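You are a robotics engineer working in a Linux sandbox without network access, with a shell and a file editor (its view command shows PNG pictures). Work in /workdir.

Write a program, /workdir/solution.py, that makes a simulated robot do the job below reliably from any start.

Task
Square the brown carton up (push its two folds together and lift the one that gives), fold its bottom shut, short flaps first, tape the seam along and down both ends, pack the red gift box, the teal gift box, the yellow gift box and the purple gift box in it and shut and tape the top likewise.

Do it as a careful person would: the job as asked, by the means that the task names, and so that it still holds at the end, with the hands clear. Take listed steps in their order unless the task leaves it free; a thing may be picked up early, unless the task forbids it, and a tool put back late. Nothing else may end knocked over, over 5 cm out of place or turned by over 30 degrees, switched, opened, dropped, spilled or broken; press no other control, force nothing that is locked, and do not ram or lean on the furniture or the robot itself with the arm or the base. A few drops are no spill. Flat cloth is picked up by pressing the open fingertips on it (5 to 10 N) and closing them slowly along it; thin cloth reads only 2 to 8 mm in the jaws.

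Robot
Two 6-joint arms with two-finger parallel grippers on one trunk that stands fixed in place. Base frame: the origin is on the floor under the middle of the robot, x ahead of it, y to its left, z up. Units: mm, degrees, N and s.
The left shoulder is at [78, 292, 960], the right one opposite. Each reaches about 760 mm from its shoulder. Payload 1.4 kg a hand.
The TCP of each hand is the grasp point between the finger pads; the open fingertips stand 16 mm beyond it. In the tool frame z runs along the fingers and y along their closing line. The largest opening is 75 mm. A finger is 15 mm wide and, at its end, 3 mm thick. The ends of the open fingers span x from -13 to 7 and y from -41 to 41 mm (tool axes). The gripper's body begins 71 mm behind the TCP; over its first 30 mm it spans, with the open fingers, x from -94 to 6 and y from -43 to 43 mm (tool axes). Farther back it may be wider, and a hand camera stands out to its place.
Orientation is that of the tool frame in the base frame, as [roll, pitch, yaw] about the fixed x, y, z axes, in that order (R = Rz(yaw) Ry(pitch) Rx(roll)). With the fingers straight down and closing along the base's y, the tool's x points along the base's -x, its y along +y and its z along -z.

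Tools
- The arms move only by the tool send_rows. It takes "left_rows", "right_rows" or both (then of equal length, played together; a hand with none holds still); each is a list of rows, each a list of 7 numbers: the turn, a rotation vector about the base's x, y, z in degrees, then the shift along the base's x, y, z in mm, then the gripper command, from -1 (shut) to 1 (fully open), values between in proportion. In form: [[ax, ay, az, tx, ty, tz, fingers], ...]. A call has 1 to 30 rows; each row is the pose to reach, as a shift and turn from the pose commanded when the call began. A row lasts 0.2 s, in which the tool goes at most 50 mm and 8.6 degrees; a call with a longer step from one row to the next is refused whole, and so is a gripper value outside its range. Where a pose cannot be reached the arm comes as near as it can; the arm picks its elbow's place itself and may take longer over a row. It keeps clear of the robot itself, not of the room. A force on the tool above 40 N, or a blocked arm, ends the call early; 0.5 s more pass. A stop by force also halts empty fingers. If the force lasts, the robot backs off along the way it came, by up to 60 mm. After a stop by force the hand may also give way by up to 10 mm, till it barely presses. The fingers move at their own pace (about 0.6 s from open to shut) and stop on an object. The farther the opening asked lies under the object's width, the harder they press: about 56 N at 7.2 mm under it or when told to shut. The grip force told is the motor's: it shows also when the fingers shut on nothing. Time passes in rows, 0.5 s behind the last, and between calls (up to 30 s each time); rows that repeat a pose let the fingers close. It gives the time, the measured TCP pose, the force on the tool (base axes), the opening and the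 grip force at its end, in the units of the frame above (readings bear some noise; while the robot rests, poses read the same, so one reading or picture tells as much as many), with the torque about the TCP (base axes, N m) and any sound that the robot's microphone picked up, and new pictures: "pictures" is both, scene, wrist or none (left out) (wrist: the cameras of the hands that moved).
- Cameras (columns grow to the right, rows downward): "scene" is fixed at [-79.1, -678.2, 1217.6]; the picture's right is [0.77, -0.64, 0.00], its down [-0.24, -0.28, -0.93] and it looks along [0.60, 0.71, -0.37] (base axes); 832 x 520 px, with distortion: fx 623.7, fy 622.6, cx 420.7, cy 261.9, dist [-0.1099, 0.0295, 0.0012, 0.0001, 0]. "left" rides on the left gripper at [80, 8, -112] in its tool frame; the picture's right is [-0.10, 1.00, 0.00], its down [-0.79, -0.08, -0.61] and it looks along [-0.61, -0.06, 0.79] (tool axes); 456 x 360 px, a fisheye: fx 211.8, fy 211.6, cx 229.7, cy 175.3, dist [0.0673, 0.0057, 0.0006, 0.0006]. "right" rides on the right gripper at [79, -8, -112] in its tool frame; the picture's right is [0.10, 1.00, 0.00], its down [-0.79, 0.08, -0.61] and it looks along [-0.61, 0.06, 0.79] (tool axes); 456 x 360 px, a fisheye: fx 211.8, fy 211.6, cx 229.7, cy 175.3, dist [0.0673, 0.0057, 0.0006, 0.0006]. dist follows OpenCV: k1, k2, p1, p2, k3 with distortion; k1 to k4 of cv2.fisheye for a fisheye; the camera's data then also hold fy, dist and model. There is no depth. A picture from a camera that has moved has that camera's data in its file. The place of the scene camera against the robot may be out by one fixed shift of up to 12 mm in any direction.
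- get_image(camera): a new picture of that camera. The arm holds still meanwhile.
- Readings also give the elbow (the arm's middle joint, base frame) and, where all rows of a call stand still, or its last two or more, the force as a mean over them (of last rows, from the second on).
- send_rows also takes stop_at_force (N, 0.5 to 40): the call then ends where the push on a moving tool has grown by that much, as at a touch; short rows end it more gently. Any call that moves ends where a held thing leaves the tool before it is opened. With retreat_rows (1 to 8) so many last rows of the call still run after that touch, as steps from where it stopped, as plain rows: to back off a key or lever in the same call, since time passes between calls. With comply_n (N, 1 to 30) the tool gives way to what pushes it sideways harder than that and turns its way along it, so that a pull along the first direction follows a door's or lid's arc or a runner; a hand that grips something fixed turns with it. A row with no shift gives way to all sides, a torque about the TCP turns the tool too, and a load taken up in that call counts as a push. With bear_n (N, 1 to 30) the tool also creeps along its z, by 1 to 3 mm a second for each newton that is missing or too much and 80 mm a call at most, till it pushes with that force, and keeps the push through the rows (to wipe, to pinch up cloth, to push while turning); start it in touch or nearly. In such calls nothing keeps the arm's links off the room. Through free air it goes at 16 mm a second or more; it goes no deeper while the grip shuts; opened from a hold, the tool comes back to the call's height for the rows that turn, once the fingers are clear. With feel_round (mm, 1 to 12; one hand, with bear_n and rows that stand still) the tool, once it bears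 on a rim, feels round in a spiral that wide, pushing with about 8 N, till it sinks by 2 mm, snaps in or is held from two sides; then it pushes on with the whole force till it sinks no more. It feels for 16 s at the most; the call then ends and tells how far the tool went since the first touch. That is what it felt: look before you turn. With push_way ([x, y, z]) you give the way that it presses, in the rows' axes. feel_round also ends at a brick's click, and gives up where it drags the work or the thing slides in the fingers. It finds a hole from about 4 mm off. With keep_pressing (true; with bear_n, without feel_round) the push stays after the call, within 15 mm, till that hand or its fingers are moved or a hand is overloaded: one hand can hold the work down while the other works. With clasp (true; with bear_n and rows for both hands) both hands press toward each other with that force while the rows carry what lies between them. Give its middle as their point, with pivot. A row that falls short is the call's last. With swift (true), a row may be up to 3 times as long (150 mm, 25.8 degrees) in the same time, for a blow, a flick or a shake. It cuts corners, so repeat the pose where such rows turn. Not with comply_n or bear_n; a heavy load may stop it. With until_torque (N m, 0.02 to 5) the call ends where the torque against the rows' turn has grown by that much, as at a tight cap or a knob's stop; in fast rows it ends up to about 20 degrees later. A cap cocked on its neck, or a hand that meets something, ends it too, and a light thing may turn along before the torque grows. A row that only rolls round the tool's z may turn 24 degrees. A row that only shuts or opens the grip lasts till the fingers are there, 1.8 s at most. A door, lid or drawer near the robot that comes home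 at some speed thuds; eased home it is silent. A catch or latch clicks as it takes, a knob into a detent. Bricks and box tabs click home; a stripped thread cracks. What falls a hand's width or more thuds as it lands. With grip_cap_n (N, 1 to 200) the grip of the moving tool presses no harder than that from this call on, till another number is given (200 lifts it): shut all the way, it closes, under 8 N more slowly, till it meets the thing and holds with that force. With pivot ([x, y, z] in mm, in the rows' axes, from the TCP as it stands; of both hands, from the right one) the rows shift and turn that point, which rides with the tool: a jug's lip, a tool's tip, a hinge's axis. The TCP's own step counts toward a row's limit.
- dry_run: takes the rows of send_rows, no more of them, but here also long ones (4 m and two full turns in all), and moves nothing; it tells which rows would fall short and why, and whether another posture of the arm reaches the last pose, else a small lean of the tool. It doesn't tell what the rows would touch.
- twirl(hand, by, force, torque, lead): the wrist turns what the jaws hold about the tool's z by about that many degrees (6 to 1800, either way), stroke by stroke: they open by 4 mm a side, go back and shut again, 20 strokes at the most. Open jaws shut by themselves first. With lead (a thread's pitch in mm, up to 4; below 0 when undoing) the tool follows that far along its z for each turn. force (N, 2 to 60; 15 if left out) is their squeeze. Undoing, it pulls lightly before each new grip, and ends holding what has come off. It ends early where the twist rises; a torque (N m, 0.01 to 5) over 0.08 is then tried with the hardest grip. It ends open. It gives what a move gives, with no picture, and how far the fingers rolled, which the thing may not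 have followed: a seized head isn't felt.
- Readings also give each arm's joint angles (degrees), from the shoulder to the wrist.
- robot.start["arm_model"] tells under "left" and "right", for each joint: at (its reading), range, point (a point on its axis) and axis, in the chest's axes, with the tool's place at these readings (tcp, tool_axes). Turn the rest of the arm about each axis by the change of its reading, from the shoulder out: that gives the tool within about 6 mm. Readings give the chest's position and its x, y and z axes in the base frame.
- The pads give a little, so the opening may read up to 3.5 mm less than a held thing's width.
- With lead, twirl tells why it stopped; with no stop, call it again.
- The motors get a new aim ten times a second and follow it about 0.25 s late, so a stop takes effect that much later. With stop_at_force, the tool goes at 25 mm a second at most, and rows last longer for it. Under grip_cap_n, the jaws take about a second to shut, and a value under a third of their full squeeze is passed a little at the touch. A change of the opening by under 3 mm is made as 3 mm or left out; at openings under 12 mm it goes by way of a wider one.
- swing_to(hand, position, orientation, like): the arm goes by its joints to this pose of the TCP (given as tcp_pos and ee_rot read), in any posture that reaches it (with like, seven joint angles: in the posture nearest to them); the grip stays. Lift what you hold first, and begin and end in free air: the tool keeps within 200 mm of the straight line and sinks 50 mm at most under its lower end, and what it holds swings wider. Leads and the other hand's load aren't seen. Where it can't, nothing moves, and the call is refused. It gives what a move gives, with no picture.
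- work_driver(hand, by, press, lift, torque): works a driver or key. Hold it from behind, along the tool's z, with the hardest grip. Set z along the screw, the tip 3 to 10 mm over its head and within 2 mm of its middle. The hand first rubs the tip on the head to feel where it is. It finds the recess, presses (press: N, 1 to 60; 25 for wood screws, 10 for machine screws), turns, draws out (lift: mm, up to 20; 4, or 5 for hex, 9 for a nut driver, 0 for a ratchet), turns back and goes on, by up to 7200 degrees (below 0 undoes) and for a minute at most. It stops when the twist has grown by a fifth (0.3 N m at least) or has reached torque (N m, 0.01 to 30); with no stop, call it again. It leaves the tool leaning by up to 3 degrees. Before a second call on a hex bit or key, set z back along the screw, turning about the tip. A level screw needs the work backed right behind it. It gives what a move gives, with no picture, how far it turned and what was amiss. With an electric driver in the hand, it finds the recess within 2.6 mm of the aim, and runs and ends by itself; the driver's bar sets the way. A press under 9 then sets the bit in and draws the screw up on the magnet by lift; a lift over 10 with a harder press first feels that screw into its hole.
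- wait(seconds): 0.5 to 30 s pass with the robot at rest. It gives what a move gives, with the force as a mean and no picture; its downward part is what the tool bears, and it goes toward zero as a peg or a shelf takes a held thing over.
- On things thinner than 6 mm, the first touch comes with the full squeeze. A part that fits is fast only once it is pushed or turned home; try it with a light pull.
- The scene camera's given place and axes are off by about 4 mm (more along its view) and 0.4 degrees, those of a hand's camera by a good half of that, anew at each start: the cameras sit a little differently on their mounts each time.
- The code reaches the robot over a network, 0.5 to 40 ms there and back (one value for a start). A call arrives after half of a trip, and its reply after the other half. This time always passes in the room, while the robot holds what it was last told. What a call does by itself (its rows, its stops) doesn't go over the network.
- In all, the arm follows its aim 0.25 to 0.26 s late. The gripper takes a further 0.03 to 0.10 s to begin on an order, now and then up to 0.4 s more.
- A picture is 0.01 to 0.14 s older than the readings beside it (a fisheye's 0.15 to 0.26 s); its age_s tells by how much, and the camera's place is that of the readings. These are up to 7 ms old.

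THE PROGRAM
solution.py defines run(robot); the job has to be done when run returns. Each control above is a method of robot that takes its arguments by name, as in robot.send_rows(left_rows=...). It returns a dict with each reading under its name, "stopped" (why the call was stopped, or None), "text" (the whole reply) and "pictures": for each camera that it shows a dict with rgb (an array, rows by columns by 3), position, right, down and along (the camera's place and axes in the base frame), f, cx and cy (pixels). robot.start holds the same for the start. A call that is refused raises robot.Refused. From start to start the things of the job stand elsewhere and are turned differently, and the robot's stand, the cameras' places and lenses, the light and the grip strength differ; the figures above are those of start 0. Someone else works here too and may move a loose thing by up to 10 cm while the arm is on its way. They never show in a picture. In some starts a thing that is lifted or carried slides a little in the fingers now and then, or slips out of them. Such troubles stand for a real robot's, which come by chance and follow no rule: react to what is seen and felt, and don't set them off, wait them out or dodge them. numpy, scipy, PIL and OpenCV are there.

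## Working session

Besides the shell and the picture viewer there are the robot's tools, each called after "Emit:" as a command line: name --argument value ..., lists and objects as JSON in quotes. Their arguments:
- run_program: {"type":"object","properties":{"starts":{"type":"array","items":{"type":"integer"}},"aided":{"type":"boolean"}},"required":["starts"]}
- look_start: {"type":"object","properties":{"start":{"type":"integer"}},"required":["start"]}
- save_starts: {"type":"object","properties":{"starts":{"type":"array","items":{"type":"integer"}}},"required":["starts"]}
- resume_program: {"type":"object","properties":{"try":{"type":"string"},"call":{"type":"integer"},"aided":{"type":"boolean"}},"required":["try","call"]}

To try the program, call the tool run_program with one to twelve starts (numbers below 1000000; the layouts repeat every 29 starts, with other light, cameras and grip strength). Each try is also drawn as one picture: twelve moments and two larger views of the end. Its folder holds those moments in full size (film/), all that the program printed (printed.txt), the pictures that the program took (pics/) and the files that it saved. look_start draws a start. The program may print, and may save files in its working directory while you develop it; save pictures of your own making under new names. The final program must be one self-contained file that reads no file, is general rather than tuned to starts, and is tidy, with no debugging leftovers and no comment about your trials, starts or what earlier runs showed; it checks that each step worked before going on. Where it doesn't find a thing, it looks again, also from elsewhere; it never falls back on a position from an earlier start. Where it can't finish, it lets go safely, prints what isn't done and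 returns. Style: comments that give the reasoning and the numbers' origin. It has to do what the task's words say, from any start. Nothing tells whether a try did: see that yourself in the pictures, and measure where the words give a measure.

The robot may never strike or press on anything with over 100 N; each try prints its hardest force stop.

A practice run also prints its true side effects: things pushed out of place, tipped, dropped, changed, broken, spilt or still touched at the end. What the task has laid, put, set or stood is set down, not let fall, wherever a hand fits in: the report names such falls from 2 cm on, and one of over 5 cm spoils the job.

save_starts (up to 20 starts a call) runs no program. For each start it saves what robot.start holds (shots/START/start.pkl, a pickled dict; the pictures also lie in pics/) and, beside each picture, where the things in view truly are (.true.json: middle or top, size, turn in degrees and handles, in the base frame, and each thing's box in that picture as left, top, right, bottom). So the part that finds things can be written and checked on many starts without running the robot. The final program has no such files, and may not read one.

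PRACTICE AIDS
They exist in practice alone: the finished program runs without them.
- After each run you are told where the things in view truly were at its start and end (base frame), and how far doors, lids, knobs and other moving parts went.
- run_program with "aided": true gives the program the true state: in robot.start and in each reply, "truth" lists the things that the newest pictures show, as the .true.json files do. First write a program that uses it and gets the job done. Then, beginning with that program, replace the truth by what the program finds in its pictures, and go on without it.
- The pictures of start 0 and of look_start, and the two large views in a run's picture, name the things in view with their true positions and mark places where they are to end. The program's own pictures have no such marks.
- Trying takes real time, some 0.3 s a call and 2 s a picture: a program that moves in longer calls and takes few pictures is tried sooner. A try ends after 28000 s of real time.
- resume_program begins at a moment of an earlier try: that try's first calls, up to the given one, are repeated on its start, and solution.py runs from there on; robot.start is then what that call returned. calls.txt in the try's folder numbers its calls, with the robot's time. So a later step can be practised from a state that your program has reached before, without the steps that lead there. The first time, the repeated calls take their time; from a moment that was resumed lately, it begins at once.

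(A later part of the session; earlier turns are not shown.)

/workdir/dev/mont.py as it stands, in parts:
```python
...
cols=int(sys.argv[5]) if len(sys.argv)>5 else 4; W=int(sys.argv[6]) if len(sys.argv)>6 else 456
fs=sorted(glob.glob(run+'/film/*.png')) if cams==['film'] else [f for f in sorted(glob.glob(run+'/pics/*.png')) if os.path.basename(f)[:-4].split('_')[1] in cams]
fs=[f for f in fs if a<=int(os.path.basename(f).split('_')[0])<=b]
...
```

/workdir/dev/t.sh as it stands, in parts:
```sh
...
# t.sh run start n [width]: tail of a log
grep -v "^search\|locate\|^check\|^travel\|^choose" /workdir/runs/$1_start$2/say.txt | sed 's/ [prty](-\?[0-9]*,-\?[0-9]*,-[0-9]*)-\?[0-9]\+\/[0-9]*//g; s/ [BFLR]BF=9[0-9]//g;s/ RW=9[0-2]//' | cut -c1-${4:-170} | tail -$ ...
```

Emit:
run_program --starts '[66,67,68,69,70,71]' --aided true

```text
start 66: the program ran to its end; ended at 1070 s after 632 calls; force stops 0; side effects: none; picture: runs/080_start66/film.png
truly, at the start (base frame, mm): red gift box middle [580.0, 102.0, 786.0], turned 105.0 degrees; brown carton inside top [441.0, -111.0, 818.0], turned -108.0 degrees; teal gift box middle [559.0, 200.0, 786.0], turned 98.0 degrees; yellow gift box middle [482.0, 81.0, 786.0], turned 100.0 degrees; purple gift box middle [461.0, 179.0, 786.0], turned 107.0 degrees; brown carton front bottom flap middle [399.0, -97.0, 742.0], turned to 0.0 degrees (shut 90.0, open 0.0); brown carton left bottom flap middle [413.0, -65.0, 748.0], turned to 0.0 degrees (shut 90.0, open 0.0); brown carton back bottom flap middle [353.0, -240.0, 751.0], turned to 0.0 degrees (shut 90.0, open 0.0); brown carton left wall middle [494.0, -91.0, 748.0], turned to 2.0 degrees (shut 90.0, open 0.0); brown carton back wall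 middle [437.0, -267.0, 751.0], turned to 178.0 degrees (shut 90.0, open 0.0); gift board middle [521.0, 140.0, 744.0], turned 102.0 degrees; brown carton left top flap middle [575.0, -117.0, 748.0], turned to 0.0 degrees (shut 90.0, open 0.0); brown carton front top flap middle [568.0, -152.0, 742.0], turned to 0.0 degrees (shut 90.0, open 0.0); brown carton back top flap middle [522.0, -294.0, 751.0], turned to 0.0 degrees (shut 90.0, open 0.0)
truly, at the end (base frame, mm): brown carton middle [531.0, -109.0, 792.0], turned -51.0 degrees; brown carton left top flap middle [424.0, -98.0, 839.0], turned to 90.0 degrees (shut 90.0, open 0.0); brown carton back top flap middle [439.0, -179.0, 843.0], turned to 90.2 degrees (shut 90.0, open 0.0); brown carton left wall middle [400.0, -68.0, 792.0], turned to 90.9 degrees (shut 90.0, open 0.0); brown carton back wall middle [409.0, -203.0, 792.0], turned to 89.1 degrees (shut 90.0, open 0.0); brown carton front top flap middle [501.0, -133.0, 843.0], turned to 90.3 degrees (shut 90.0, open 0.0); brown carton right top flap middle [516.0, -213.0, 838.0], turned to 92.0 degrees (shut 90.0, open 0.0); brown carton right wall middle [540.0, -243.0, 792.0], turned to 90.9 degrees (shut 90.0, open 0.0); gift board middle [521.0, 140.0, 744.0], turned 102.0 degrees
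truly, parts that move: brown carton front bottom flap turns from 90 (shut) to 0 (open) degrees: 0 at the start, -0.5 to 90.4 on the way, 90 at the end; brown carton left bottom flap turns from 90 (shut) to 0 (open) degrees: 0 at the start, 0 to 152.6 on the way, 89.7 at the end; brown carton back bottom flap turns from 90 (shut) to 0 (open) degrees: 0 at the start, -11.3 to 90.4 on the way, 90 at the end; brown carton left wall turns from 90 (shut) to 0 (open) degrees: 2 at the start, 2 to 135 on the way, 90.9 at the end; brown carton back wall turns from 90 (shut) to 0 (open) degrees: 178 at the start, 45 to 178 on the way, 89.1 at the end; brown carton left top flap turns from 90 (shut) to 0 (open) degrees: 0 at the start, 0 to 102.7 on the way, 90 at the end; brown carton front top flap turns from 90 (shut) to 0 (open) degrees: 0 at the start, -11.7 to 90.3 on the way, 90.3 at the end; brown carton back top flap turns from 90 (shut) to 0 (open) degrees: 0 at the start, 0 to 90.3 on the way, 90.2 at the end

start 67: the program ran to its end; ended at 1110 s after 640 calls; force stops 0; side effects: none; picture: runs/080_start67/film.png
truly, at the start (base frame, mm): red gift box middle [551.0, 212.0, 786.0], turned 168.0 degrees; brown carton inside top [461.0, -203.0, 818.0], turned -90.0 degrees; teal gift box middle [454.0, 237.0, 786.0], turned 161.0 degrees; yellow gift box middle [526.0, 115.0, 786.0], turned 163.0 degrees; purple gift box middle [429.0, 140.0, 786.0], turned 170.0 degrees; brown carton left bottom flap middle [420.0, -168.0, 748.0], turned to 0.0 degrees (shut 90.0, open 0.0); brown carton front bottom flap middle [416.0, -204.0, 742.0], turned to 0.0 degrees (shut 90.0, open 0.0); brown carton left wall middle [505.0, -168.0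, 748.0], turned to 2.0 degrees (shut 90.0, open 0.0); gift board middle [490.0, 176.0, 744.0], turned 165.0 degrees; brown carton back bottom flap middle [417.0, -353.0, 751.0], turned to 0.0 degrees (shut 90.0, open 0.0); brown carton left top flap middle [590.0, -167.0, 748.0], turned to 0.0 degrees (shut 90.0, open 0.0); brown carton right bottom flap middle [421.0, -389.0, 744.0], turned to -0.0 degrees (shut 90.0, open 0.0); brown carton back wall middle [506.0, -353.0, 751.0], turned to 178.0 degrees (shut 90.0, open 0.0); brown carton right wall middle [506.0, -388.0, 744.0], turned to 2.0 degrees (shut 90.0, open 0.0); brown carton back top flap middle [595.0, -352.0, 751.0], turned to 0.0 degrees (shut 90.0, open 0.0)
truly, at the end (base frame, mm): brown carton middle [531.0, -107.0, 792.0], turned -50.0 degrees; brown carton left top flap middle [423.0, -99.0, 839.0], turned to 90.0 degrees (shut 90.0, open 0.0); brown carton back top flap middle [440.0, -179.0, 843.0], turned to 90.2 degrees (shut 90.0, open 0.0); brown carton left wall middle [399.0, -70.0, 792.0], turned to 91.2 degrees (shut 90.0, open 0.0); brown carton back wall middle [411.0, -203.0, 792.0], turned to 88.8 degrees (shut 90.0, open 0.0); brown carton front top flap middle [502.0, -132.0, 843.0], turned to 90.3 degrees (shut 90.0, open 0.0); brown carton right top flap middle [519.0, -211.0, 837.0], turned to 93.3 degrees (shut 90.0, open 0.0); gift board middle [490.0, 176.0, 744.0], turned 165.0 degrees; brown carton right wall middle [543.0, -241.0, 792.0], turned to 91.2 degrees (shut 90.0, open 0.0)
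truly, parts that move: brown carton left bottom flap turns from 90 (shut) to 0 (open) degrees: 0 at the start, 0 to 156.9 on the way, 89.7 at the end; brown carton front bottom flap turns from 90 (shut) to 0 (open) degrees: 0 at the start, -0.1 to 90.4 on the way, 90 at the end; brown carton left wall turns from 90 (shut) to 0 (open) degrees: 2 at the start, 2 to 135 on the way, 91.2 at the end; brown carton back bottom flap turns from 90 (shut) to 0 (open) degrees: 0 at the start, -15.1 to 90.5 on the way, 90 at the end; brown carton left top flap turns from 90 (shut) to 0 (open) degrees: 0 at the start, 0 to 102 on the way, 90 at the end; brown carton right bottom flap turns from 90 (shut) to 0 (open) degrees: -0 at the start, -1.1 to 150 on the way, 89.7 at the end; brown carton back wall turns from 90 (shut) to 0 (open) degrees: 178 at the start, 45 to 178 on the way, 88.8 at the end; brown carton right wall turns from 90 (shut) to 0 (open) degrees: 2 at the start, 2 to 135 on the way, 91.2 at the end

start 68: the program ran to its end; ended at 1161 s after 679 calls; force stops 0; side effects: none; picture: runs/080_start68/film.png
truly, at the start (base frame, mm): red gift box middle [470.0, 170.0, 786.0], turned -87.0 degrees; brown carton inside top [457.0, -114.0, 818.0], turned -85.0 degrees; teal gift box middle [470.0, 70.0, 786.0], turned -94.0 degrees; yellow gift box middle [570.0, 170.0, 786.0], turned -92.0 degrees; purple gift box middle [570.0, 70.0, 786.0], turned -85.0 degrees; brown carton left bottom flap middle [413.0, -83.0, 748.0], turned to 0.0 degrees (shut 90.0, open 0.0); brown carton front bottom flap middle [413.0, -119.0, 742.0], turned to 0.1 degrees (shut 90.0, open 0.0); brown carton left wall middle [498.0, -75.0, 748.0],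 turned to 2.0 degrees (shut 90.0, open 0.0); gift board middle [520.0, 120.0, 744.0], turned -90.0 degrees; brown carton back bottom flap middle [426.0, -268.0, 751.0], turned to 0.0 degrees (shut 90.0, open 0.0); brown carton back wall middle [515.0, -260.0, 751.0], turned to 178.0 degrees (shut 90.0, open 0.0); brown carton left top flap middle [582.0, -68.0, 748.0], turned to 0.0 degrees (shut 90.0, open 0.0); brown carton front top flap middle [589.0, -102.0, 742.0], turned to 0.1 degrees (shut 90.0, open 0.0)
truly, at the end (base frame, mm): brown carton middle [528.0, -130.0, 792.0], turned -56.0 degrees; brown carton left top flap middle [420.0, -110.0, 839.0], turned to 90.0 degrees (shut 90.0, open 0.0); brown carton back top flap middle [429.0, -189.0, 843.0], turned to 90.2 degrees (shut 90.0, open 0.0); brown carton left wall middle [400.0, -77.0, 792.0], turned to 92.1 degrees (shut 90.0, open 0.0); brown carton back wall middle [397.0, -211.0, 792.0], turned to 87.9 degrees (shut 90.0, open 0.0); brown carton front top flap middle [496.0, -151.0, 843.0], turned to 90.3 degrees (shut 90.0, open 0.0); brown carton right top flap middle [504.0, -231.0, 839.0], turned to 90.7 degrees (shut 90.0, open 0.0); brown carton right wall middle [524.0, -263.0, 792.0], turned to 92.1 degrees (shut 90.0, open 0.0); gift board middle [520.0, 120.0, 744.0], turned -90.0 degrees
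truly, parts that move: brown carton left bottom flap turns from 90 (shut) to 0 (open) degrees: 0 at the start, 0 to 151.2 on the way, 89.7 at the end; brown carton front bottom flap turns from 90 (shut) to 0 (open) degrees: 0.1 at the start, -0.3 to 90.3 on the way, 90 at the end; brown carton left wall turns from 90 (shut) to 0 (open) degrees: 2 at the start, 2 to 135 on the way, 92.1 at the end; brown carton back bottom flap turns from 90 (shut) to 0 (open) degrees: 0 at the start, -13.8 to 90.4 on the way, 90 at the end; brown carton back wall turns from 90 (shut) to 0 (open) degrees: 178 at the start, 45 to 178 on the way, 87.9 at the end; brown carton left top flap turns from 90 (shut) to 0 (open) degrees: 0 at the start, -0.2 to 102.8 on the way, 90 at the end; brown carton front top flap turns from 90 (shut) to 0 (open) degrees: 0.1 at the start, -12 to 90.3 on the way, 90.3 at the end; brown carton back top flap turns from 90 (shut) to 0 (open) degrees: 0 at the start, 0 to 90.3 on the way, 90.2 at the end
Trouble: a move was cut short: stopped in row 6 (left hand): the arm was blocked (hand on something outside); the commanded pose is now the measured one
Trouble: a move was cut short: stopped in row 5 (left hand): the arm was blocked (hand on something outside); the commanded pose is now the measured one

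start 69: the program ran to its end; ended at 1083 s after 620 calls; force stops 0; side effects: none; picture: runs/080_start69/film.png
truly, at the start (base frame, mm): red gift box middle [494.0, 54.0, 786.0], turned 10.0 degrees; brown carton inside top [486.0, -130.0, 818.0], turned -100.0 degrees; teal gift box middle [593.0, 66.0, 786.0], turned 3.0 degrees; yellow gift box middle [482.0, 153.0, 786.0], turned 5.0 degrees; purple gift box middle [581.0, 165.0, 786.0], turned 12.0 degrees; brown carton front bottom flap middle [442.0, -123.0, 742.0], turned to 0.0 degrees (shut 90.0, open 0.0); brown carton back bottom flap middle [417.0, -271.0, 751.0], turned to 0.0 degrees (shut 90.0, open 0.0); brown carton left bottom flap middle [452.0, -89.0, 748.0], turned to 0.0 degrees (shut 90.0, open 0.0); brown carton right bottom flap middle [415.0, -306.0, 744.0], turned to -0.0 degrees (shut 90.0, open 0.0); gift board middle [537.0, 110.0, 744.0], turned 7.0 degrees; brown carton back wall middle [505.0, -286.0, 751.0], turned to 178.0 degrees (shut 90.0, open 0.0); brown carton left wall middle [536.0, -103.0, 748.0], turned to 2.0 degrees (shut 90.0, open 0.0); brown carton right wall middle [499.0, -320.0, 744.0], turned to 2.0 degrees (shut 90.0, open 0.0); brown carton left top flap middle [619.0, -117.0, 748.0], turned to 0.0 degrees (shut 90.0, open 0.0); brown carton front top flap middle [617.0, -153.0, 742.0], turned to 0.0 degrees (shut 90.0, open 0.0); brown carton back top flap middle [592.0, -300.0, 751.0], turned to 0.0 degrees (shut 90.0, open 0.0)
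truly, at the end (base frame, mm): brown carton middle [506.0, -112.0, 792.0], turned -52.0 degrees; brown carton left top flap middle [401.0, -103.0, 839.0], turned to 90.0 degrees (shut 90.0, open 0.0); brown carton back top flap middle [416.0, -186.0, 843.0], turned to 90.2 degrees (shut 90.0, open 0.0); brown carton left wall middle [377.0, -73.0, 792.0], turned to 89.2 degrees (shut 90.0, open 0.0); brown carton back wall middle [386.0, -209.0, 792.0], turned to 90.8 degrees (shut 90.0, open 0.0); brown carton front top flap middle [476.0, -136.0, 843.0], turned to 90.3 degrees (shut 90.0, open 0.0); brown carton right top flap middle [492.0, -219.0, 839.0], turned to 90.7 degrees (shut 90.0, open 0.0); brown carton back bottom flap middle [416.0, -186.0, 742.0], turned to 90.0 degrees (shut 90.0, open 0.0); brown carton right wall middle [516.0, -249.0, 792.0], turned to 89.2 degrees (shut 90.0, open 0.0); gift board middle [537.0, 110.0, 744.0], turned 7.0 degrees
truly, parts that move: brown carton front bottom flap turns from 90 (shut) to 0 (open) degrees: 0 at the start, -0.9 to 90.4 on the way, 90.2 at the end; brown carton back bottom flap turns from 90 (shut) to 0 (open) degrees: 0 at the start, -12 to 90.4 on the way, 90 at the end; brown carton left bottom flap turns from 90 (shut) to 0 (open) degrees: 0 at the start, 0 to 154.6 on the way, 89.7 at the end; brown carton right bottom flap turns from 90 (shut) to 0 (open) degrees: -0 at the start, -2.8 to 147.3 on the way, 89.7 at the end; brown carton back wall turns from 90 (shut) to 0 (open) degrees: 178 at the start, 45 to 178 on the way, 90.8 at the end; brown carton left wall turns from 90 (shut) to 0 (open) degrees: 2 at the start, 2 to 135 on the way, 89.2 at the end; brown carton right wall turns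 from 90 (shut) to 0 (open) degrees: 2 at the start, 2 to 135 on the way, 89.2 at the end; brown carton left top flap turns from 90 (shut) to 0 (open) degrees: 0 at the start, -0.1 to 102.8 on the way, 90 at the end

start 70: the program ran to its end; ended at 394 s after 490 calls; force stops 0; side effects: none; picture: runs/080_start70/film.png
truly, at the start (base frame, mm): brown carton middle [403.0, -191.0, 742.0], turned -79.0 degrees; red gift box middle [380.0, 2.0, 786.0], turned 3.0 degrees; brown carton inside top [359.0, -200.0, 818.0], turned -79.0 degrees; teal gift box middle [480.0, 2.0, 786.0], turned -4.0 degrees; yellow gift box middle [380.0, 102.0, 786.0], turned -2.0 degrees; purple gift box middle [480.0, 102.0, 786.0], turned 5.0 degrees; brown carton left bottom flap middle [313.0, -173.0, 748.0], turned to 0.0 degrees (shut 90.0, open 0.0); brown carton front bottom flap middle [316.0, -208.0, 742.0], turned to 0.0 degrees (shut 90.0, open 0.0); gift board middle [430.0, 52.0, 744.0], turned 0.0 degrees; brown carton left wall middle [396.0, -157.0, 748.0], turned to 2.0 degrees (shut 90.0, open 0.0); brown carton back bottom flap middle [345.0, -355.0, 751.0], turned to 0.0 degrees (shut 90.0, open 0.0); brown carton left top flap middle [480.0, -140.0, 748.0], turned to 0.0 degrees (shut 90.0, open 0.0); brown carton front top flap middle [490.0, -174.0, 742.0], turned to 0.0 degrees (shut 90.0, open 0.0); brown carton back wall middle [432.0, -338.0, 751.0], turned to 178.0 degrees (shut 90.0, open 0.0); brown carton right bottom flap middle [355.0, -389.0, 744.0], turned to -0.0 degrees (shut 90.0, open 0.0); brown carton right wall middle [439.0, -373.0, 744.0], turned to 2.0 degrees (shut 90.0, open 0.0)
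truly, at the end (base frame, mm): red gift box middle [380.0, 2.0, 786.0], turned 3.0 degrees; brown carton inside top [380.0, -196.0, 819.0], turned -85.0 degrees; teal gift box middle [480.0, 2.0, 786.0], turned -4.0 degrees; yellow gift box middle [380.0, 102.0, 786.0], turned -2.0 degrees; purple gift box middle [480.0, 102.0, 786.0], turned 5.0 degrees; brown carton left bottom flap middle [337.0, -164.0, 752.0], turned to 0.4 degrees (shut 90.0, open 0.0); brown carton front bottom flap middle [336.0, -200.0, 742.0], turned to -0.0 degrees (shut 90.0, open 0.0); brown carton left wall middle [421.0, -157.0, 752.0], turned to 5.0 degrees (shut 90.0, open 0.0); brown carton back bottom flap middle [348.0, -349.0, 759.0], turned to 0.0 degrees (shut 90.0, open 0.0); gift board middle [430.0, 52.0, 744.0], turned 0.0 degrees; brown carton left top flap middle [506.0, -150.0, 752.0], turned to 0.0 degrees (shut 90.0, open 0.0); brown carton back wall middle [436.0, -341.0, 759.0], turned to 175.0 degrees (shut 90.0, open 0.0); brown carton right bottom flap middle [355.0, -384.0, 748.0], turned to -0.0 degrees (shut 90.0, open 0.0); brown carton right wall middle [439.0, -377.0, 748.0], turned to 5.0 degrees (shut 90.0, open 0.0); brown carton back top flap middle [525.0, -334.0, 759.0], turned to 0.0 degrees (shut 90.0, open 0.0)
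truly, parts that move: brown carton left bottom flap turns from 90 (shut) to 0 (open) degrees: 0 at the start, 0 to 0.5 on the way, 0.4 at the end; brown carton front bottom flap turns from 90 (shut) to 0 (open) degrees: 0 at the start, -0.1 to 0.1 on the way, -0 at the end; brown carton left wall turns from 90 (shut) to 0 (open) degrees: 2 at the start, 2 to 30.3 on the way, 5 at the end; brown carton back bottom flap turns from 90 (shut) to 0 (open) degrees: 0 at the start, 0 to 0 on the way, 0 at the end; brown carton left top flap turns from 90 (shut) to 0 (open) degrees: 0 at the start, 0 to 0 on the way, 0 at the end; brown carton front top flap turns from 90 (shut) to 0 (open) degrees: 0 at the start, 0 to 0.1 on the way, 0.1 at the end; brown carton back wall turns from 90 (shut) to 0 (open) degrees: 178 at the start, 149.7 to 178 on the way, 175 at the end; brown carton right bottom flap turns from 90 (shut) to 0 (open) degrees: -0 at the start, -0 to -0 on the way, -0 at the end
Trouble: the left hand finds no room to work
Trouble: the left hand finds no room to work
Trouble: the left hand finds no room to work
Trouble: the left hand finds no room to work
Trouble: the left hand finds no room to work
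Trouble: the left hand finds no room to work
Trouble: the left hand finds no room to work
Trouble: the left hand finds no room to work
Trouble: the left hand finds no room to work
Trouble: the left hand finds no room to work
Trouble: the left hand finds no room to work
Trouble: the left hand finds no room to work
Trouble: the left hand finds no room to work
Trouble: the left hand finds no room to work
Trouble: the left hand finds no room to work
Trouble: the left hand finds no room to work
Trouble: the left hand finds no room to work
Trouble: the left hand finds no room to work
Trouble: the left hand finds no room to work
Trouble: the left hand finds no room to work
Trouble: the left hand finds no room to work
Trouble: the left hand finds no room to work
Trouble: the left hand finds no room to work
Trouble: the left hand finds no room to work
Trouble: the left hand finds no room to work
Trouble: the left hand finds no room to work
Trouble: the left hand finds no room to work
Trouble: the left hand finds no room to work
Trouble: the left hand finds no room to work
Trouble: the left hand finds no room to work
Trouble: the left hand finds no room to work
Trouble: the left hand finds no room to work
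Trouble: the left hand finds no room to work
Trouble: the left hand finds no room to work
Trouble: the left hand finds no room to work

start 71: the program ran to its end; ended at 1125 s after 661 calls; force stops 0; side effects: none; picture: runs/080_start71/film.png
truly, at the start (base frame, mm): red gift box middle [582.0, 63.0, 786.0], turned 108.0 degrees; brown carton inside top [475.0, -165.0, 818.0], turned -90.0 degrees; teal gift box middle [557.0, 160.0, 786.0], turned 101.0 degrees; yellow gift box middle [485.0, 38.0, 786.0], turned 103.0 degrees; purple gift box middle [460.0, 135.0, 786.0], turned 110.0 degrees; brown carton left bottom flap middle [435.0, -130.0, 748.0], turned to 0.0 degrees (shut 90.0, open 0.0); brown carton front bottom flap middle [431.0, -165.0, 742.0], turned to 0.0 degrees (shut 90.0, open 0.0); gift board middle [521.0, 99.0, 744.0], turned 105.0 degrees; brown carton back bottom flap middle [431.0, -315.0, 751.0], turned to 0.0 degrees (shut 90.0, open 0.0); brown carton left wall middle [520.0, -130.0, 748.0], turned to 2.0 degrees (shut 90.0, open 0.0); brown carton right bottom flap middle [435.0, -350.0, 744.0], turned to -0.0 degrees (shut 90.0, open 0.0); brown carton back wall middle [520.0, -315.0, 751.0], turned to 178.0 degrees (shut 90.0, open 0.0); brown carton right wall middle [520.0, -350.0, 744.0], turned to 2.0 degrees (shut 90.0, open 0.0); brown carton left top flap middle [605.0, -130.0, 748.0], turned to 0.0 degrees (shut 90.0, open 0.0); brown carton front top flap middle [609.0, -165.0, 742.0], turned to 0.0 degrees (shut 90.0, open 0.0); brown carton back top flap middle [609.0, -315.0, 751.0], turned to 0.0 degrees (shut 90.0, open 0.0)
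truly, at the end (base frame, mm): brown carton middle [513.0, -129.0, 792.0], turned -49.0 degrees; brown carton left top flap middle [407.0, -124.0, 839.0], turned to 90.0 degrees (shut 90.0, open 0.0); brown carton left wall middle [382.0, -95.0, 792.0], turned to 89.3 degrees (shut 90.0, open 0.0); brown carton back top flap middle [426.0, -206.0, 843.0], turned to 90.2 degrees (shut 90.0, open 0.0); brown carton back wall middle [397.0, -230.0, 792.0], turned to 90.7 degrees (shut 90.0, open 0.0); brown carton front top flap middle [484.0, -154.0, 843.0], turned to 90.3 degrees (shut 90.0, open 0.0); brown carton right top flap middle [502.0, -236.0, 838.0], turned to 91.9 degrees (shut 90.0, open 0.0); brown carton back bottom flap middle [426.0, -206.0, 742.0], turned to 90.0 degrees (shut 90.0, open 0.0); brown carton right wall middle [527.0, -265.0, 792.0], turned to 89.3 degrees (shut 90.0, open 0.0); gift board middle [521.0, 99.0, 744.0], turned 105.0 degrees
truly, parts that move: brown carton left bottom flap turns from 90 (shut) to 0 (open) degrees: 0 at the start, 0 to 151.8 on the way, 89.7 at the end; brown carton front bottom flap turns from 90 (shut) to 0 (open) degrees: 0 at the start, -0.4 to 90.3 on the way, 90 at the end; brown carton back bottom flap turns from 90 (shut) to 0 (open) degrees: 0 at the start, -12 to 90.4 on the way, 90 at the end; brown carton left wall turns from 90 (shut) to 0 (open) degrees: 2 at the start, 2 to 135 on the way, 89.3 at the end; brown carton right bottom flap turns from 90 (shut) to 0 (open) degrees: -0 at the start, -1.6 to 148.5 on the way, 89.7 at the end; brown carton back wall turns from 90 (shut) to 0 (open) degrees: 178 at the start, 45 to 178 on the way, 90.7 at the end; brown carton right wall turns from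 90 (shut) to 0 (open) degrees: 2 at the start, 2 to 135 on the way, 89.3 at the end; brown carton left top flap turns from 90 (shut) to 0 (open) degrees: 0 at the start, 0 to 102.4 on the way, 90 at the end
Trouble: something is in the left hand's way
Trouble: a move was cut short: stopped in row 21 (left hand): the arm was blocked (hand on something outside); the commanded pose is now the measured one
```

```bash
cd /workdir; for s in 66 67 68 69 71; do echo "#### $s"; grep "^== \|TROUBLE\|^sounds\|^inside\|^LOOK\|DONE\|GIVE\|^slid" runs/080_start$s/say.txt | sed 's/^LOOK \([0-9]*\).*/L\1/' | tr '\n' ' ' | cut -c1-1500; echo; done
```

```text
#### 66
== survey == open L96 L87 == open2 L94 == stand L90 == square L93 == short L93 == long L90 == tape L91 slid -0.4 slid 2.8 L87 sounds [2 10 2] L89 == tip L93 == up L88 == pack0 L89 == pack0 inside red 1609.2 L87 == pack1 L84 == pack1 inside teal 2959.2 L87 == pack2 L86 == pack2 inside yellow 2904.1 L87 == pack3 L86 == pack3 inside purple 835.6 L83 == top L80 == tape2 slid -1.2 slid -2.9 L83 sounds [2 8 3] L83 == home L85 DONE 

#### 67
== survey == open L95 L79 == open2 L94 == stand L92 == square L95 == short L94 == long L92 == tape L91 slid -4.9 slid 5.7 L90 sounds [2 10 2] L91 == tip L95 == up L91 == pack0 L90 == pack0 inside red 2085.5 L92 == pack1 L90 == pack1 inside teal 2959.2 L89 == pack2 L91 == pack2 inside yellow 2684.2 L90 == pack3 L92 == pack3 inside purple 1260.2 L92 == top L84 == tape2 slid -6.0 slid 9.8 L92 sounds [2 10 3] L91 == home L91 DONE 

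#### 68
== survey == open L88 == open2 L88 == stand L87 == square L91 == short L89 == long TROUBLE a move was cut short: stopped in row 6 (left hand): the arm was blocked (hand on something outside); the commanded pose is now the measured one L90 == long L91 == tape L91 slid -0.7 slid 0.3 L89 sounds [2 11 2] L91 == tip L91 == up L90 == pack0 L91 == pack0 L91 == pack0 inside red 1711.7 L88 == pack1 L90 == pack1 inside teal 2682.8 L90 == pack2 L91 == pack2 L92 == pack2 inside yellow 3659.9 L89 == pack3 L91 == pack3 inside purple 1062.4 L88 == top TROUBLE a move was cut short: stopped in row 5 (left hand): the arm was blocked (hand on something outside); the commanded pose is now the measured one L87 == tape2 slid -0.5 slid 1.7 L87 sounds [2 10 3] L87 == home L87 DONE 

#### 69
== survey == open L88 == open2 L90 == stand L89 == square L89 == short L89 == long L85 == tape L85 slid -1.0 slid 2.4 L86 sounds [2 10 3] L90 == tip L88 == up L85 == pack0 L83 == pack0 inside red 2187.9 L86 == pack1 L83 == pack1 inside teal 2962.2 L84 == pack2 L82 == pack2 inside yellow 4001.6 L87 == pack3 L81 == pack3 inside purple 872.7 L87 == top L88 == tape2 slid -1.2 slid 3.8 L89 sounds [1 10 4] L91 == home L87 DONE 

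#### 71
== survey == open L91 L83 == open2 L87 == stand L85 == square L85 == short L82 == long L81 == tape L82 slid -0.8 slid 1.5 L80 sounds [2 11 3] L81 == tip L85 == up L85 == pack0 L82 == pack0 inside red 2225.8 L84 == pack1 TROUBLE something is in the left hand's way L82 == pack1 L82 == pack1 inside teal 2954.6 L86 == pack2 L84 == pack2 inside yellow 3371.1 L85 == pack3 L85 == pack3 inside purple 972.0 L84 == top TROUBLE a move was cut short: stopped in row 21 (left hand): the arm was blocked (hand on something outside); the commanded pose is now the measured one L83 == tape2 slid -1.1 slid 1.1 L86 sounds [2 11 3] L89 == home L90 DONE 
```

View /workdir/runs/080_start66/film.png

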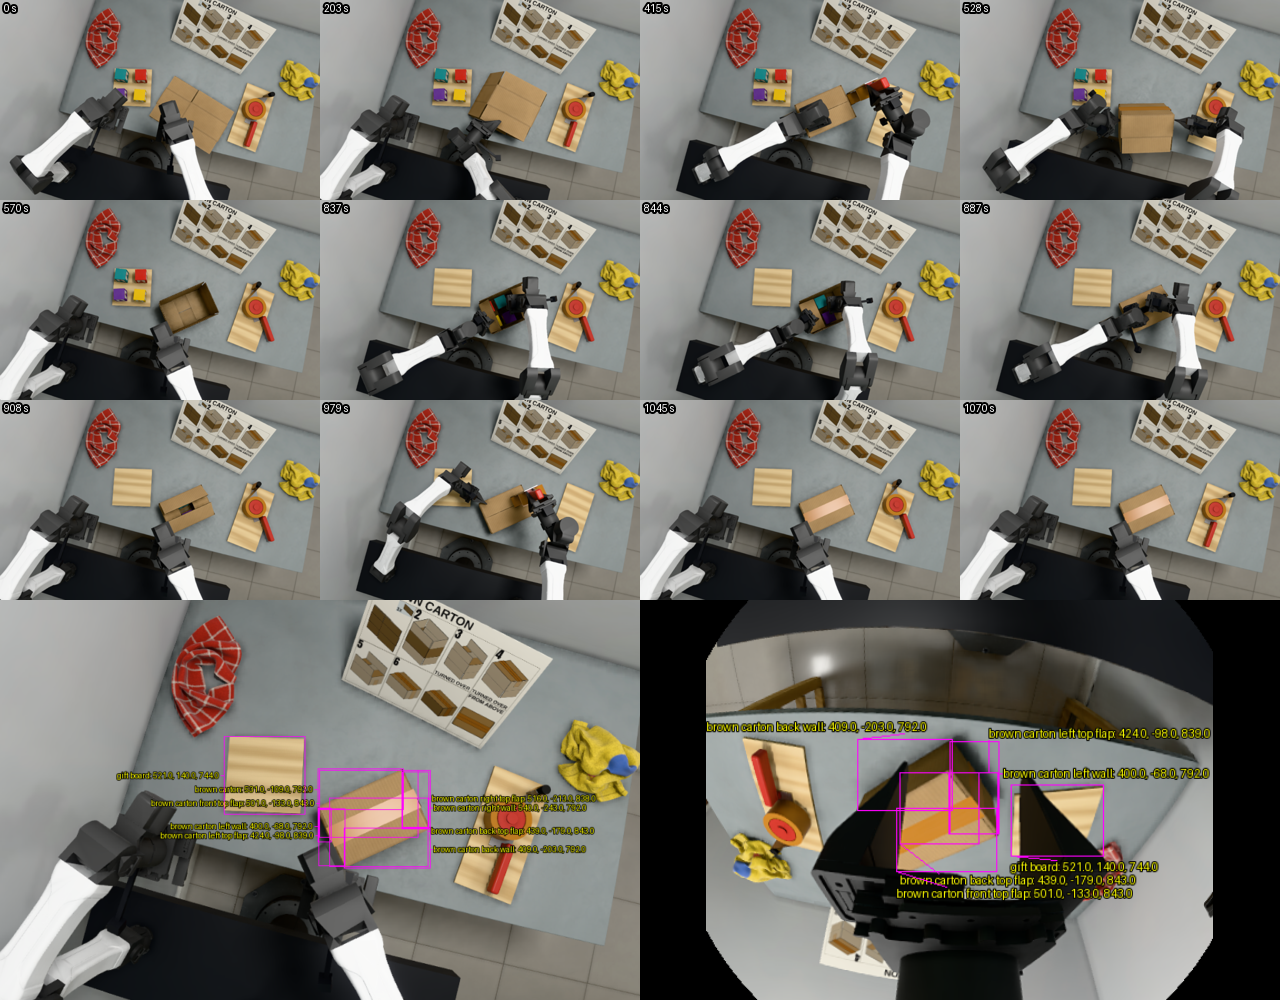

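```bash
cd /workdir; f(){ grep -v "^search\|locate\|^check\|^travel\|^choose" runs/080_start$1/say.txt | sed 's/ [prty](-\?[0-9]*,-\?[0-9]*,-[0-9]*)-\?[0-9]\+\/[0-9]*//g; s/ [BFLR]BF=9[0-9]//g;s/ RW=9[0-2]//' | cut -c1-170; }; f 68 | grep -B12 -A8 "^TROUBLE" | cut -c1-165
```

```text
== long
both [7.99 9 60 27.29] 14.2 11.1 -10.0 10.0 [[-0.23 0.34 -0.91] [0.38 -0.83 -0.4]] [[-0.31 -0.52 -0.79] [0.26 0.76 -0.6]]
157 305s l(-436,69,77) e(-425,181,-32) F(0,0,-1) o75 r(8,109,110) e(-3,-3,0) F(0,0,0) o0  
158 312s l(-13,-114,112) e(-2,-3,2) F(2,-1,-1) o0  
sight [ 0.6 -0.1  1.1] [-0.4  0.4  2. ] 89 94
161 314s l(-12,-114,95) e(-1,-2,6) F(2,-1,-1) o0 r(9,111,86) e(-2,-1,-4) F(0,0,1) o0  
162 315s l(-10,-104,76) e(1,-1,0) F(1,-1,-1) o0 r(9,104,77) e(-1,0,0) F(0,0,1) o0  
163 318s l(-9,-83,63) e(2,13,-1) F(1,2,-6) o0 L71/12 r(10,90,67) e(0,-7,1) F(-1,-1,-7) o0  
164 320s l(-6,-91,72) e(4,-14,10) F(-1,5,-7) o0 L92/16 r(11,90,73) e(1,12,9) F(0,-6,-6) o0 L64/15 stopped in row 6 (left hand): the arm was blocked (hand on somethin
CUT stopped in row 6 (left hand): the arm was blocked (hand on something outside); the commanded pose is now the measured one None
165 321s l(-21,-89,79) e(0,-4,1) F(0,0,0) o0 r(20,80,83) e(0,0,0) F(0,0,0) o0  
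166 322s r(21,82,84) e(0,1,1) F(0,0,0) o0  
TROUBLE a move was cut short: stopped in row 6 (left hand): the arm was blocked (hand on something outside); the commanded pose is now the measured one
      (456,-154,866)y-55 BBF=2 FBF=3 RBF=89 t90
170 323s l(-21,-88,79) e(0,0,0) F(0,0,0) o0 r(20,82,84) e(-1,0,0) F(0,0,0) o0  
171 325s l(-20,-89,127) e(0,-1,-7) F(-2,1,1) o0  
172 327s r(20,82,139) e(-1,0,0) F(0,-1,0) o0  
173 331s l(-430,75,78) e(-1,1,2) F(0,-1,-1) o75 r(-158,-136,76) e(3,-2,-1) F(0,0,0) o75  
LOOK 90 [ 456.2 -156.7  -54.9   92.2   90.3   88.8    1.6    3. ] up
   err [ 0.7 -2.7  1.1] -0.3 corner 92.3 RBF=89
177 334s  
--
576 974s l(-31,-74,59) e(-2,3,-3) F(2,3,-7) o0 L70/12  
      (465,-162,792)y-52 BTF=20 FTF=61 LTF=87 RTF=91 t90
578 975s l(-32,-54,47) e(-3,2,-7) F(2,1,-5) o0  
      (465,-162,792)y-52 BTF=38 FTF=61 LTF=88 RTF=91 t90
580 977s l(-31,-39,35) e(-1,-4,-1) F(1,3,-7) o0 L73/12  
      (465,-162,792)y-52 BTF=56 FTF=61 LTF=89 RTF=91 t90
582 979s l(-32,-26,15) e(-2,1,-7) F(1,1,-7) o0 L68/12 r(11,15,11) e(-3,-13,-11) F(0,-1,-5) o0  
      (465,-162,792)y-52 BTF=83 FTF=88 LTF=90 RTF=91 t90
584 981s l(-17,-25,26) e(12,-1,23) F(0,0,-9) o0 L99/17 r(8,16,13) e(-5,-8,9) F(0,4,-11) o0 stopped in row 5 (left hand): the arm was blocked (hand on something outsi
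CUT stopped in row 5 (left hand): the arm was blocked (hand on something outside); the commanded pose is now the measured one None
585 982s l(-31,-25,37) e(2,-2,6) F(0,0,-1) o0 r(15,13,26) e(1,3,0) F(0,-1,0) o0  
586 983s r(16,18,33) e(2,7,8) F(0,0,-2) o0  
TROUBLE a move was cut short: stopped in row 5 (left hand): the arm was blocked (hand on something outside); the commanded pose is now the measured one
      (465,-162,792)y-52 BTF=69 FTF=78 LTF=89 RTF=91 t90
590 984s l(-29,-26,43) e(2,-1,6) F(0,0,-1) o0 r(14,25,40) e(-2,7,6) F(0,-1,-1) o0  
591 986s l(-32,-27,86) e(-1,-2,-6) F(-2,1,1) o0  
592 988s r(40,-10,67) e(-4,1,-3) F(1,-1,1) o0  
593 994s l(-444,66,152) e(1,0,1) F(0,0,-1) o75 r(-174,-140,148) e(0,0,-3) F(0,0,2) o75  
LOOK 87 [ 461.3 -173.3  -56.7   87.5   90.    90.    44.6   46.5] up
   err [-0.2 -3.3  0.5] -0.2 corner 92.1 LTF=88 FTF=46 BTF=46 RTF=91
597 997s  
```

```bash
cd /workdir; f(){ grep -v "^search\|locate\|^check\|^travel\|^choose" runs/080_start$1/say.txt | sed 's/ [prty](-\?[0-9]*,-\?[0-9]*,-[0-9]*)-\?[0-9]\+\/[0-9]*//g; s/ [BFLR]BF=9[0-9]//g;s/ RW=9[0-2]//' | cut -c1-170; }; f 71 | grep -B10 -A5 "^TROUBLE" | cut -c1-165; cat > dev/f.sh <<'E'
#!/bin/sh
grep -v "^search\|locate\|^check\|^travel\|^choose" /workdir/runs/$1_start$2/say.txt | sed 's/ [prty](-\?[0-9]*,-\?[0-9]*,-[0-9]*)-\?[0-9]\+\/[0-9]*//g; s/ [BFLR]BF=9[0-9]//g;s/ RW=9[0-2]//' | cut -c1-${3:-165}
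E
chmod +x dev/f.sh
```

```text
364 661s  
=== KEPT pack0 at call 364
== pack1
pack teal 4.7 0.0 2581.7 48.0 -7.0 -19.2
transfer 5.1 left [386.  40. 740.] 36.0
365 663s l(-197,292,46) e(-2,-2,1) F(0,1,-1) o75 r(23,-271,152) e(0,1,2) F(0,0,-2) o75  
close teal [-2.  -2.2 -0.3  0.   0. ] 95 36 38
367 665s l(-195,291,21) e(0,1,4) F(1,1,-1) o75  
368 666s l(-195,292,16) e(0,1,0) F(0,0,-1) o75  
369 667s l(-187,296,-14) e(7,5,11) F(0,1,-3) o75  
TROUBLE something is in the left hand's way
      (448,-174,792)y-52 RW=89 t90
373 668s l(-187,298,-14) e(0,1,0) F(0,0,0) o75 r(23,-270,169) e(0,1,0) F(0,0,0) o75  
374 670s l(-187,296,37) e(0,0,-4) F(0,-1,1) o75  
375 671s r(22,-270,177) e(-1,0,-1) F(0,0,2) o75  
376 674s l(-432,97,150) e(7,2,-1) F(0,0,0) o75 r(-172,-120,150) e(1,-3,0) F(0,0,1) o75  
--
559 937s l(-27,-38,34) e(-2,-2,-2) F(2,3,-8) o0 L77/13  
      (448,-174,792)y-52 BTF=58 FTF=54 LTF=88 RTF=92 RW=89 t90
561 939s l(-27,-31,20) e(-2,-4,-2) F(2,2,-8) o0 L78/13 r(8,26,21) e(-1,-1,-1) F(1,-2,-6) o0  
      (448,-174,792)y-52 BTF=78 FTF=74 LTF=89 RTF=92 RW=89 t90
563 940s l(-22,-23,10) e(3,1,7) F(2,0,-9) o0 L87/15 r(14,26,6) e(5,2,2) F(0,0,-7) o0  
      (448,-174,792)y-52 BTF=90 FTF=90 LTF=90 RTF=92 RW=89 t90
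565 945s l(-12,-25,28) e(13,-1,24) F(-1,1,-10) o0 L115/20 r(12,33,14) e(3,8,10) F(1,-1,-11) o0 stopped in row 21 (left hand): the arm was blocked (hand on something 
CUT stopped in row 21 (left hand): the arm was blocked (hand on something outside); the commanded pose is now the measured one None
566 946s l(-26,-25,38) e(4,0,8) F(0,1,-1) o0 r(18,26,26) e(0,0,0) F(0,0,0) o0  
567 947s r(18,32,34) e(0,7,7) F(0,0,-2) o0  
TROUBLE a move was cut short: stopped in row 21 (left hand): the arm was blocked (hand on something outside); the commanded pose is now the measured one
      (448,-174,792)y-52 BTF=66 FTF=72 LTF=89 RTF=92 RW=89 t90
571 948s l(-24,-27,41) e(2,-2,4) F(0,0,0) o0 r(19,35,38) e(0,3,4) F(0,0,-1) o0  
572 950s l(-53,-16,81) e(2,-1,-2) F(-3,1,1) o0  
573 952s r(17,33,85) e(-1,1,-3) F(1,-1,1) o0  
574 958s l(-438,95,149) e(2,1,-2) F(0,0,1) o75 r(-169,-118,152) e(4,-1,1) F(0,0,-1) o75  
```

```bash
cd /workdir; ls runs/080_start71/pics | grep "^37[0-2]"; python3 - <<'E'
import cv2,glob,numpy as np
fs=sorted(glob.glob('runs/080_start71/pics/37[0-2]*.png'))
ims=[cv2.imread(f) for f in fs]
ims=[cv2.resize(i,(int(i.shape[1]*480/i.shape[0]),480)) for i in ims]
cv2.imwrite('dev/z.png',np.hstack([ims[0],ims[-1]]))
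E
for s in 66 67 68 69 71; do dev/f.sh 080 $s 300 | awk '/^== /{st=$2} {n=split($0,w," "); for(i=1;i<=n;i++) if(w[i]~/^L[0-9]+\/[0-9]+$/){split(substr(w[i],2),a,"/"); if($0!~/stopped/){if(a[1]>m[st])m[st]=a[1]; if(a[2]>k[st])k[st]=a[2]}}} END{for(s in m) printf "%s %d/%d  ",s,m[s],k[s]; print ""}'; done
```

```text
371_right.json
371_right.png
tape 94/18  long 94/15  top 94/15  tape2 97/16  
tape 94/18  open2 67/9  long 93/16  open 66/9  top 94/14  tape2 95/16  
tape 95/17  long 91/15  top 73/12  tape2 95/16  
tape 96/17  long 93/15  top 98/17  tape2 95/16  
tape 94/16  open2 61/9  long 89/15  top 87/15  tape2 95/17  
```

View /workdir/dev/z.png

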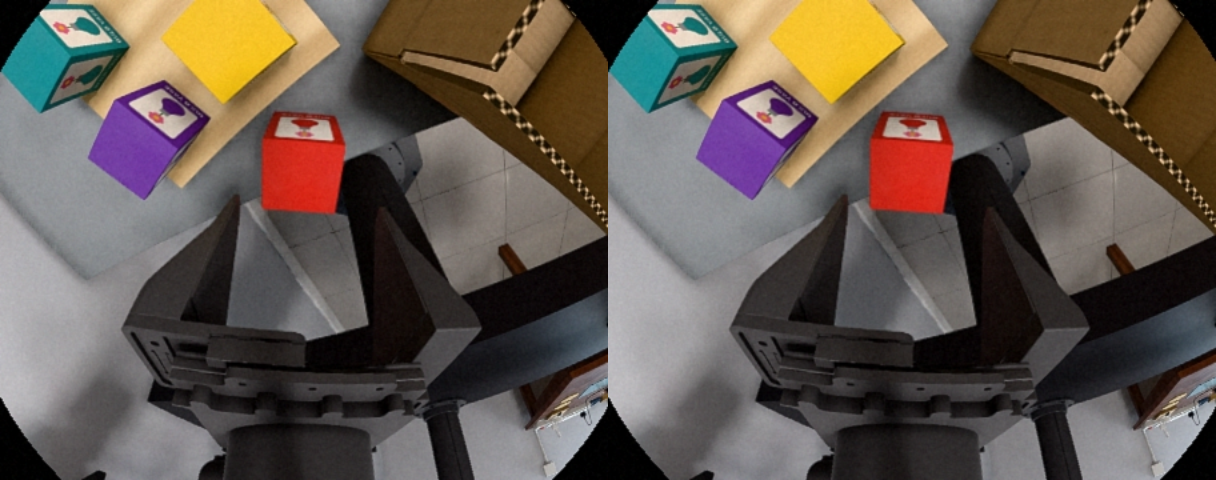

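```bash
cd /workdir; head -3 runs/080_start71/calls.txt | cut -c1-200; grep -n " 66[3-8]\.[0-9]" runs/080_start71/calls.txt | cut -c1-100; ls runs/080_start71/pics | grep "png" | awk -F_ '$1>375 && $1<410' | tr '\n' ' '
```

```text
1 1.4 s send_rows
2 1.4 s get_image
3 1.5 s get_image
365:365 663.4 s send_rows
366:366 663.5 s get_image
367:367 664.6 s send_rows
368:368 665.5 s send_rows
369:369 667.0 s send_rows
370:370 667.1 s get_image
371:371 667.1 s get_image
372:372 667.1 s get_image
373:373 668.2 s send_rows
379_right.png 382_right.png 385_right.png 391_right.png 392_right.png 394_scene.png 395_right.png 396_left.png 399_left.png 403_scene.png 404_right.png 405_left.png 
```

```bash
cd /workdir; cat runs/080_start71/pics/371_right.json | tr -d ' \n' | cut -c1-400; echo; ls runs/080_start71/pics | grep -c png; grep -c get_image runs/080_start71/calls.txt; cat dev/end.py; grep -n get_image runs/080_start71/calls.txt | awk -F: '{print NR": "$2}' | grep " 37[0-2] "; ls runs/080_start71/pics | grep png | sort -n | awk '{print NR": "$0}' | sed -n '165,180p' | tr '\n' ' '
```

```text
{"position":[446.6,1.2,1002.0],"right":[-0.4903,-0.8693,-0.0624],"down":[-0.7279,0.3691,0.5778],"along":[-0.4793,0.3287,-0.8137],"f":211.8,"cx":229.7,"cy":175.3,"fy":211.6,"dist":[0.0673,0.0057,0.0006,0.0006],"model":"fisheye","age_s":0.179}

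220
217
"end.py run start... : last pictures of tries side by side"
import sys,glob,cv2,numpy as np
rows=[]
for s in sys.argv[2:]:
    d=f'/workdir/runs/{sys.argv[1]}_start{s}/pics/'; ims=[]
    for c in ('scene','right','left'):
        f=sorted(glob.glob(d+f'*_{c}.png'),key=lambda p:int(p.split('/')[-1].split('_')[0]))[-1]; im=cv2.imread(f); ims.append(cv2.resize(im,(im.shape[1]*360//im.shape[0],360)))
    rows.append(np.hstack(ims))
cv2.imwrite('/workdir/dev/z.png',np.vstack(rows))
129: 370 667.1 s get_image
130: 371 667.1 s get_image
131: 372 667.1 s get_image
165: 523_scene.png 166: 524_right.png 167: 525_left.png 168: 528_right.png 169: 535_right.png 170: 537_right.png 171: 540_right.png 172: 545_right.png 173: 546_right.png 174: 548_scene.png 175: 549_right.png 176: 550_left.png 177: 554_left.png 178: 555_right.png 179: 558_scene.png 180: 560_scene.png 
```

```bash
cd /workdir; cat > dev/pic.py <<'E'
"pic.py run start [height] call... : the pictures of these calls side by side -> dev/z.png"
import sys,glob,cv2,numpy as np
d=f'/workdir/runs/{sys.argv[1]}_start{sys.argv[2]}/'
calls=[int(l.split()[0]) for l in open(d+'calls.txt') if 'get_image' in l]
fs=sorted(glob.glob(d+'pics/*.png'),key=lambda p:int(p.split('/')[-1].split('_')[0]))[3:]
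M=dict(zip(calls[::-1],fs[::-1])); A=[int(a) for a in sys.argv[3:] if a[0]!='h']; H=int(next((a[1:] for a in sys.argv[3:] if a[0]=='h'),400))
ims=[]
for c in A:
    c=min(M,key=lambda k:abs(k-c)); im=cv2.imread(M[c]); im=cv2.resize(im,(im.shape[1]*H//im.shape[0],H)); cv2.putText(im,str(c),(5,20),0,.7,(0,255,255),2); ims.append(im)
rows=[[]]
for im in ims:
    if sum(i.shape[1] for i in rows[-1])+im.shape[1]>1700: rows.append([])
    rows[-1].append(im)
rows=[np.hstack(r) for r in rows]; W=max(r.shape[1] for r in rows)
cv2.imwrite('/workdir/dev/z.png',np.vstack([np.pad(r,((0,0),(0,W-r.shape[1]),(0,0))) for r in rows]))
E
python3 dev/pic.py 080 71 h460 370 372
```

```text
(no output)
```

View /workdir/dev/z.png

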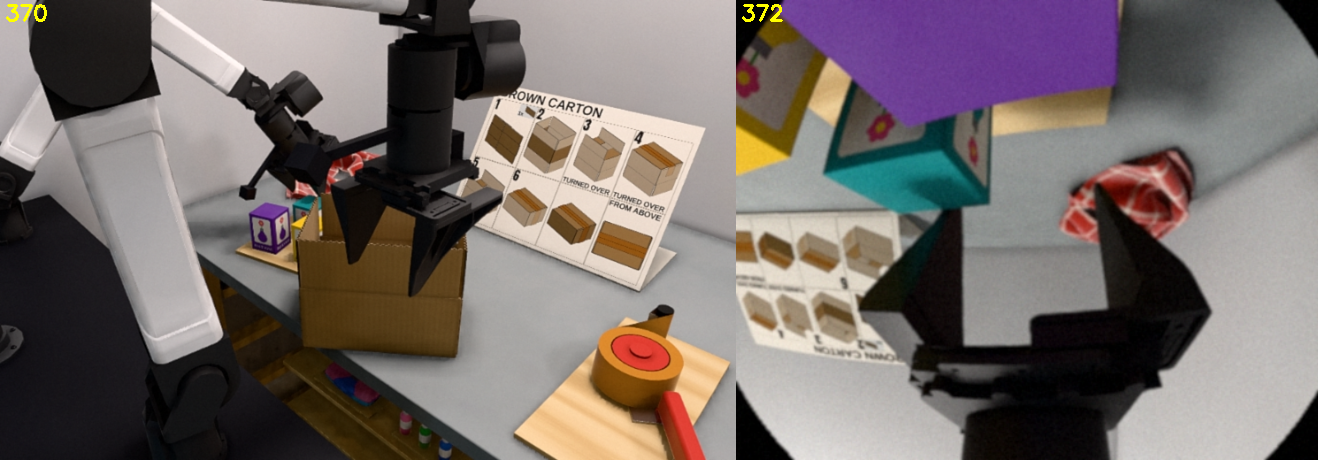

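```bash
cd /workdir; grep -n "FOUND" runs/080_start*/say.txt | cut -c1-150; sed -n '/^376 /,/^=== KEPT/p' runs/080_start71/say.txt | cut -c1-150; python3 dev/pic.py 080 71 h400 366 372 379
```

```text
runs/080_start71/say.txt:654:FOUND teal [541.4 109.5  21.9 748.    0. ] 58 15
376 674s l(-432,97,150) e(7,2,-1) F(0,0,0) o75 r(-172,-120,150) e(1,-3,0) F(0,0,1) o75  
search brown [ 441.6 -172.9  -51.6] 18.3
  locate brown [ 448.6 -173.   -51.6   90.8    0.9    0.4    1.6    2.5] 82 258
LOOK 82 [ 448.6 -173.   -51.6   90.8    0.9    0.4    1.6    2.5] up
   err [0.1 0.5 0.5] -0.1 corner 89.3 LBF=90 FBF=90 BBF=90 RBF=90
check teal [ 1.4 -7.9 -0.3  0.   0. ] 2 1
search teal [538.  112.   24.9] 4.8
  locate teal [541.3 109.6  22.1 748.    0. ] 58 15
search teal [568.  136.   84.9] 4.1
  locate teal [571.2 140.3  85.2 748.   90. ] 26 11
FOUND teal [541.4 109.5  21.9 748.    0. ] 58 15
check yellow [-0.4  1.2 -0.3  0.   0. ] 93 13
check purple [ 0.1 -0.4 -0.1  0.   0. ] 79 60
check gun [-1.2 -0.9 -0.4  0.   0. ] 74 97
380 676s  
=== KEPT pack1 at call 380
```

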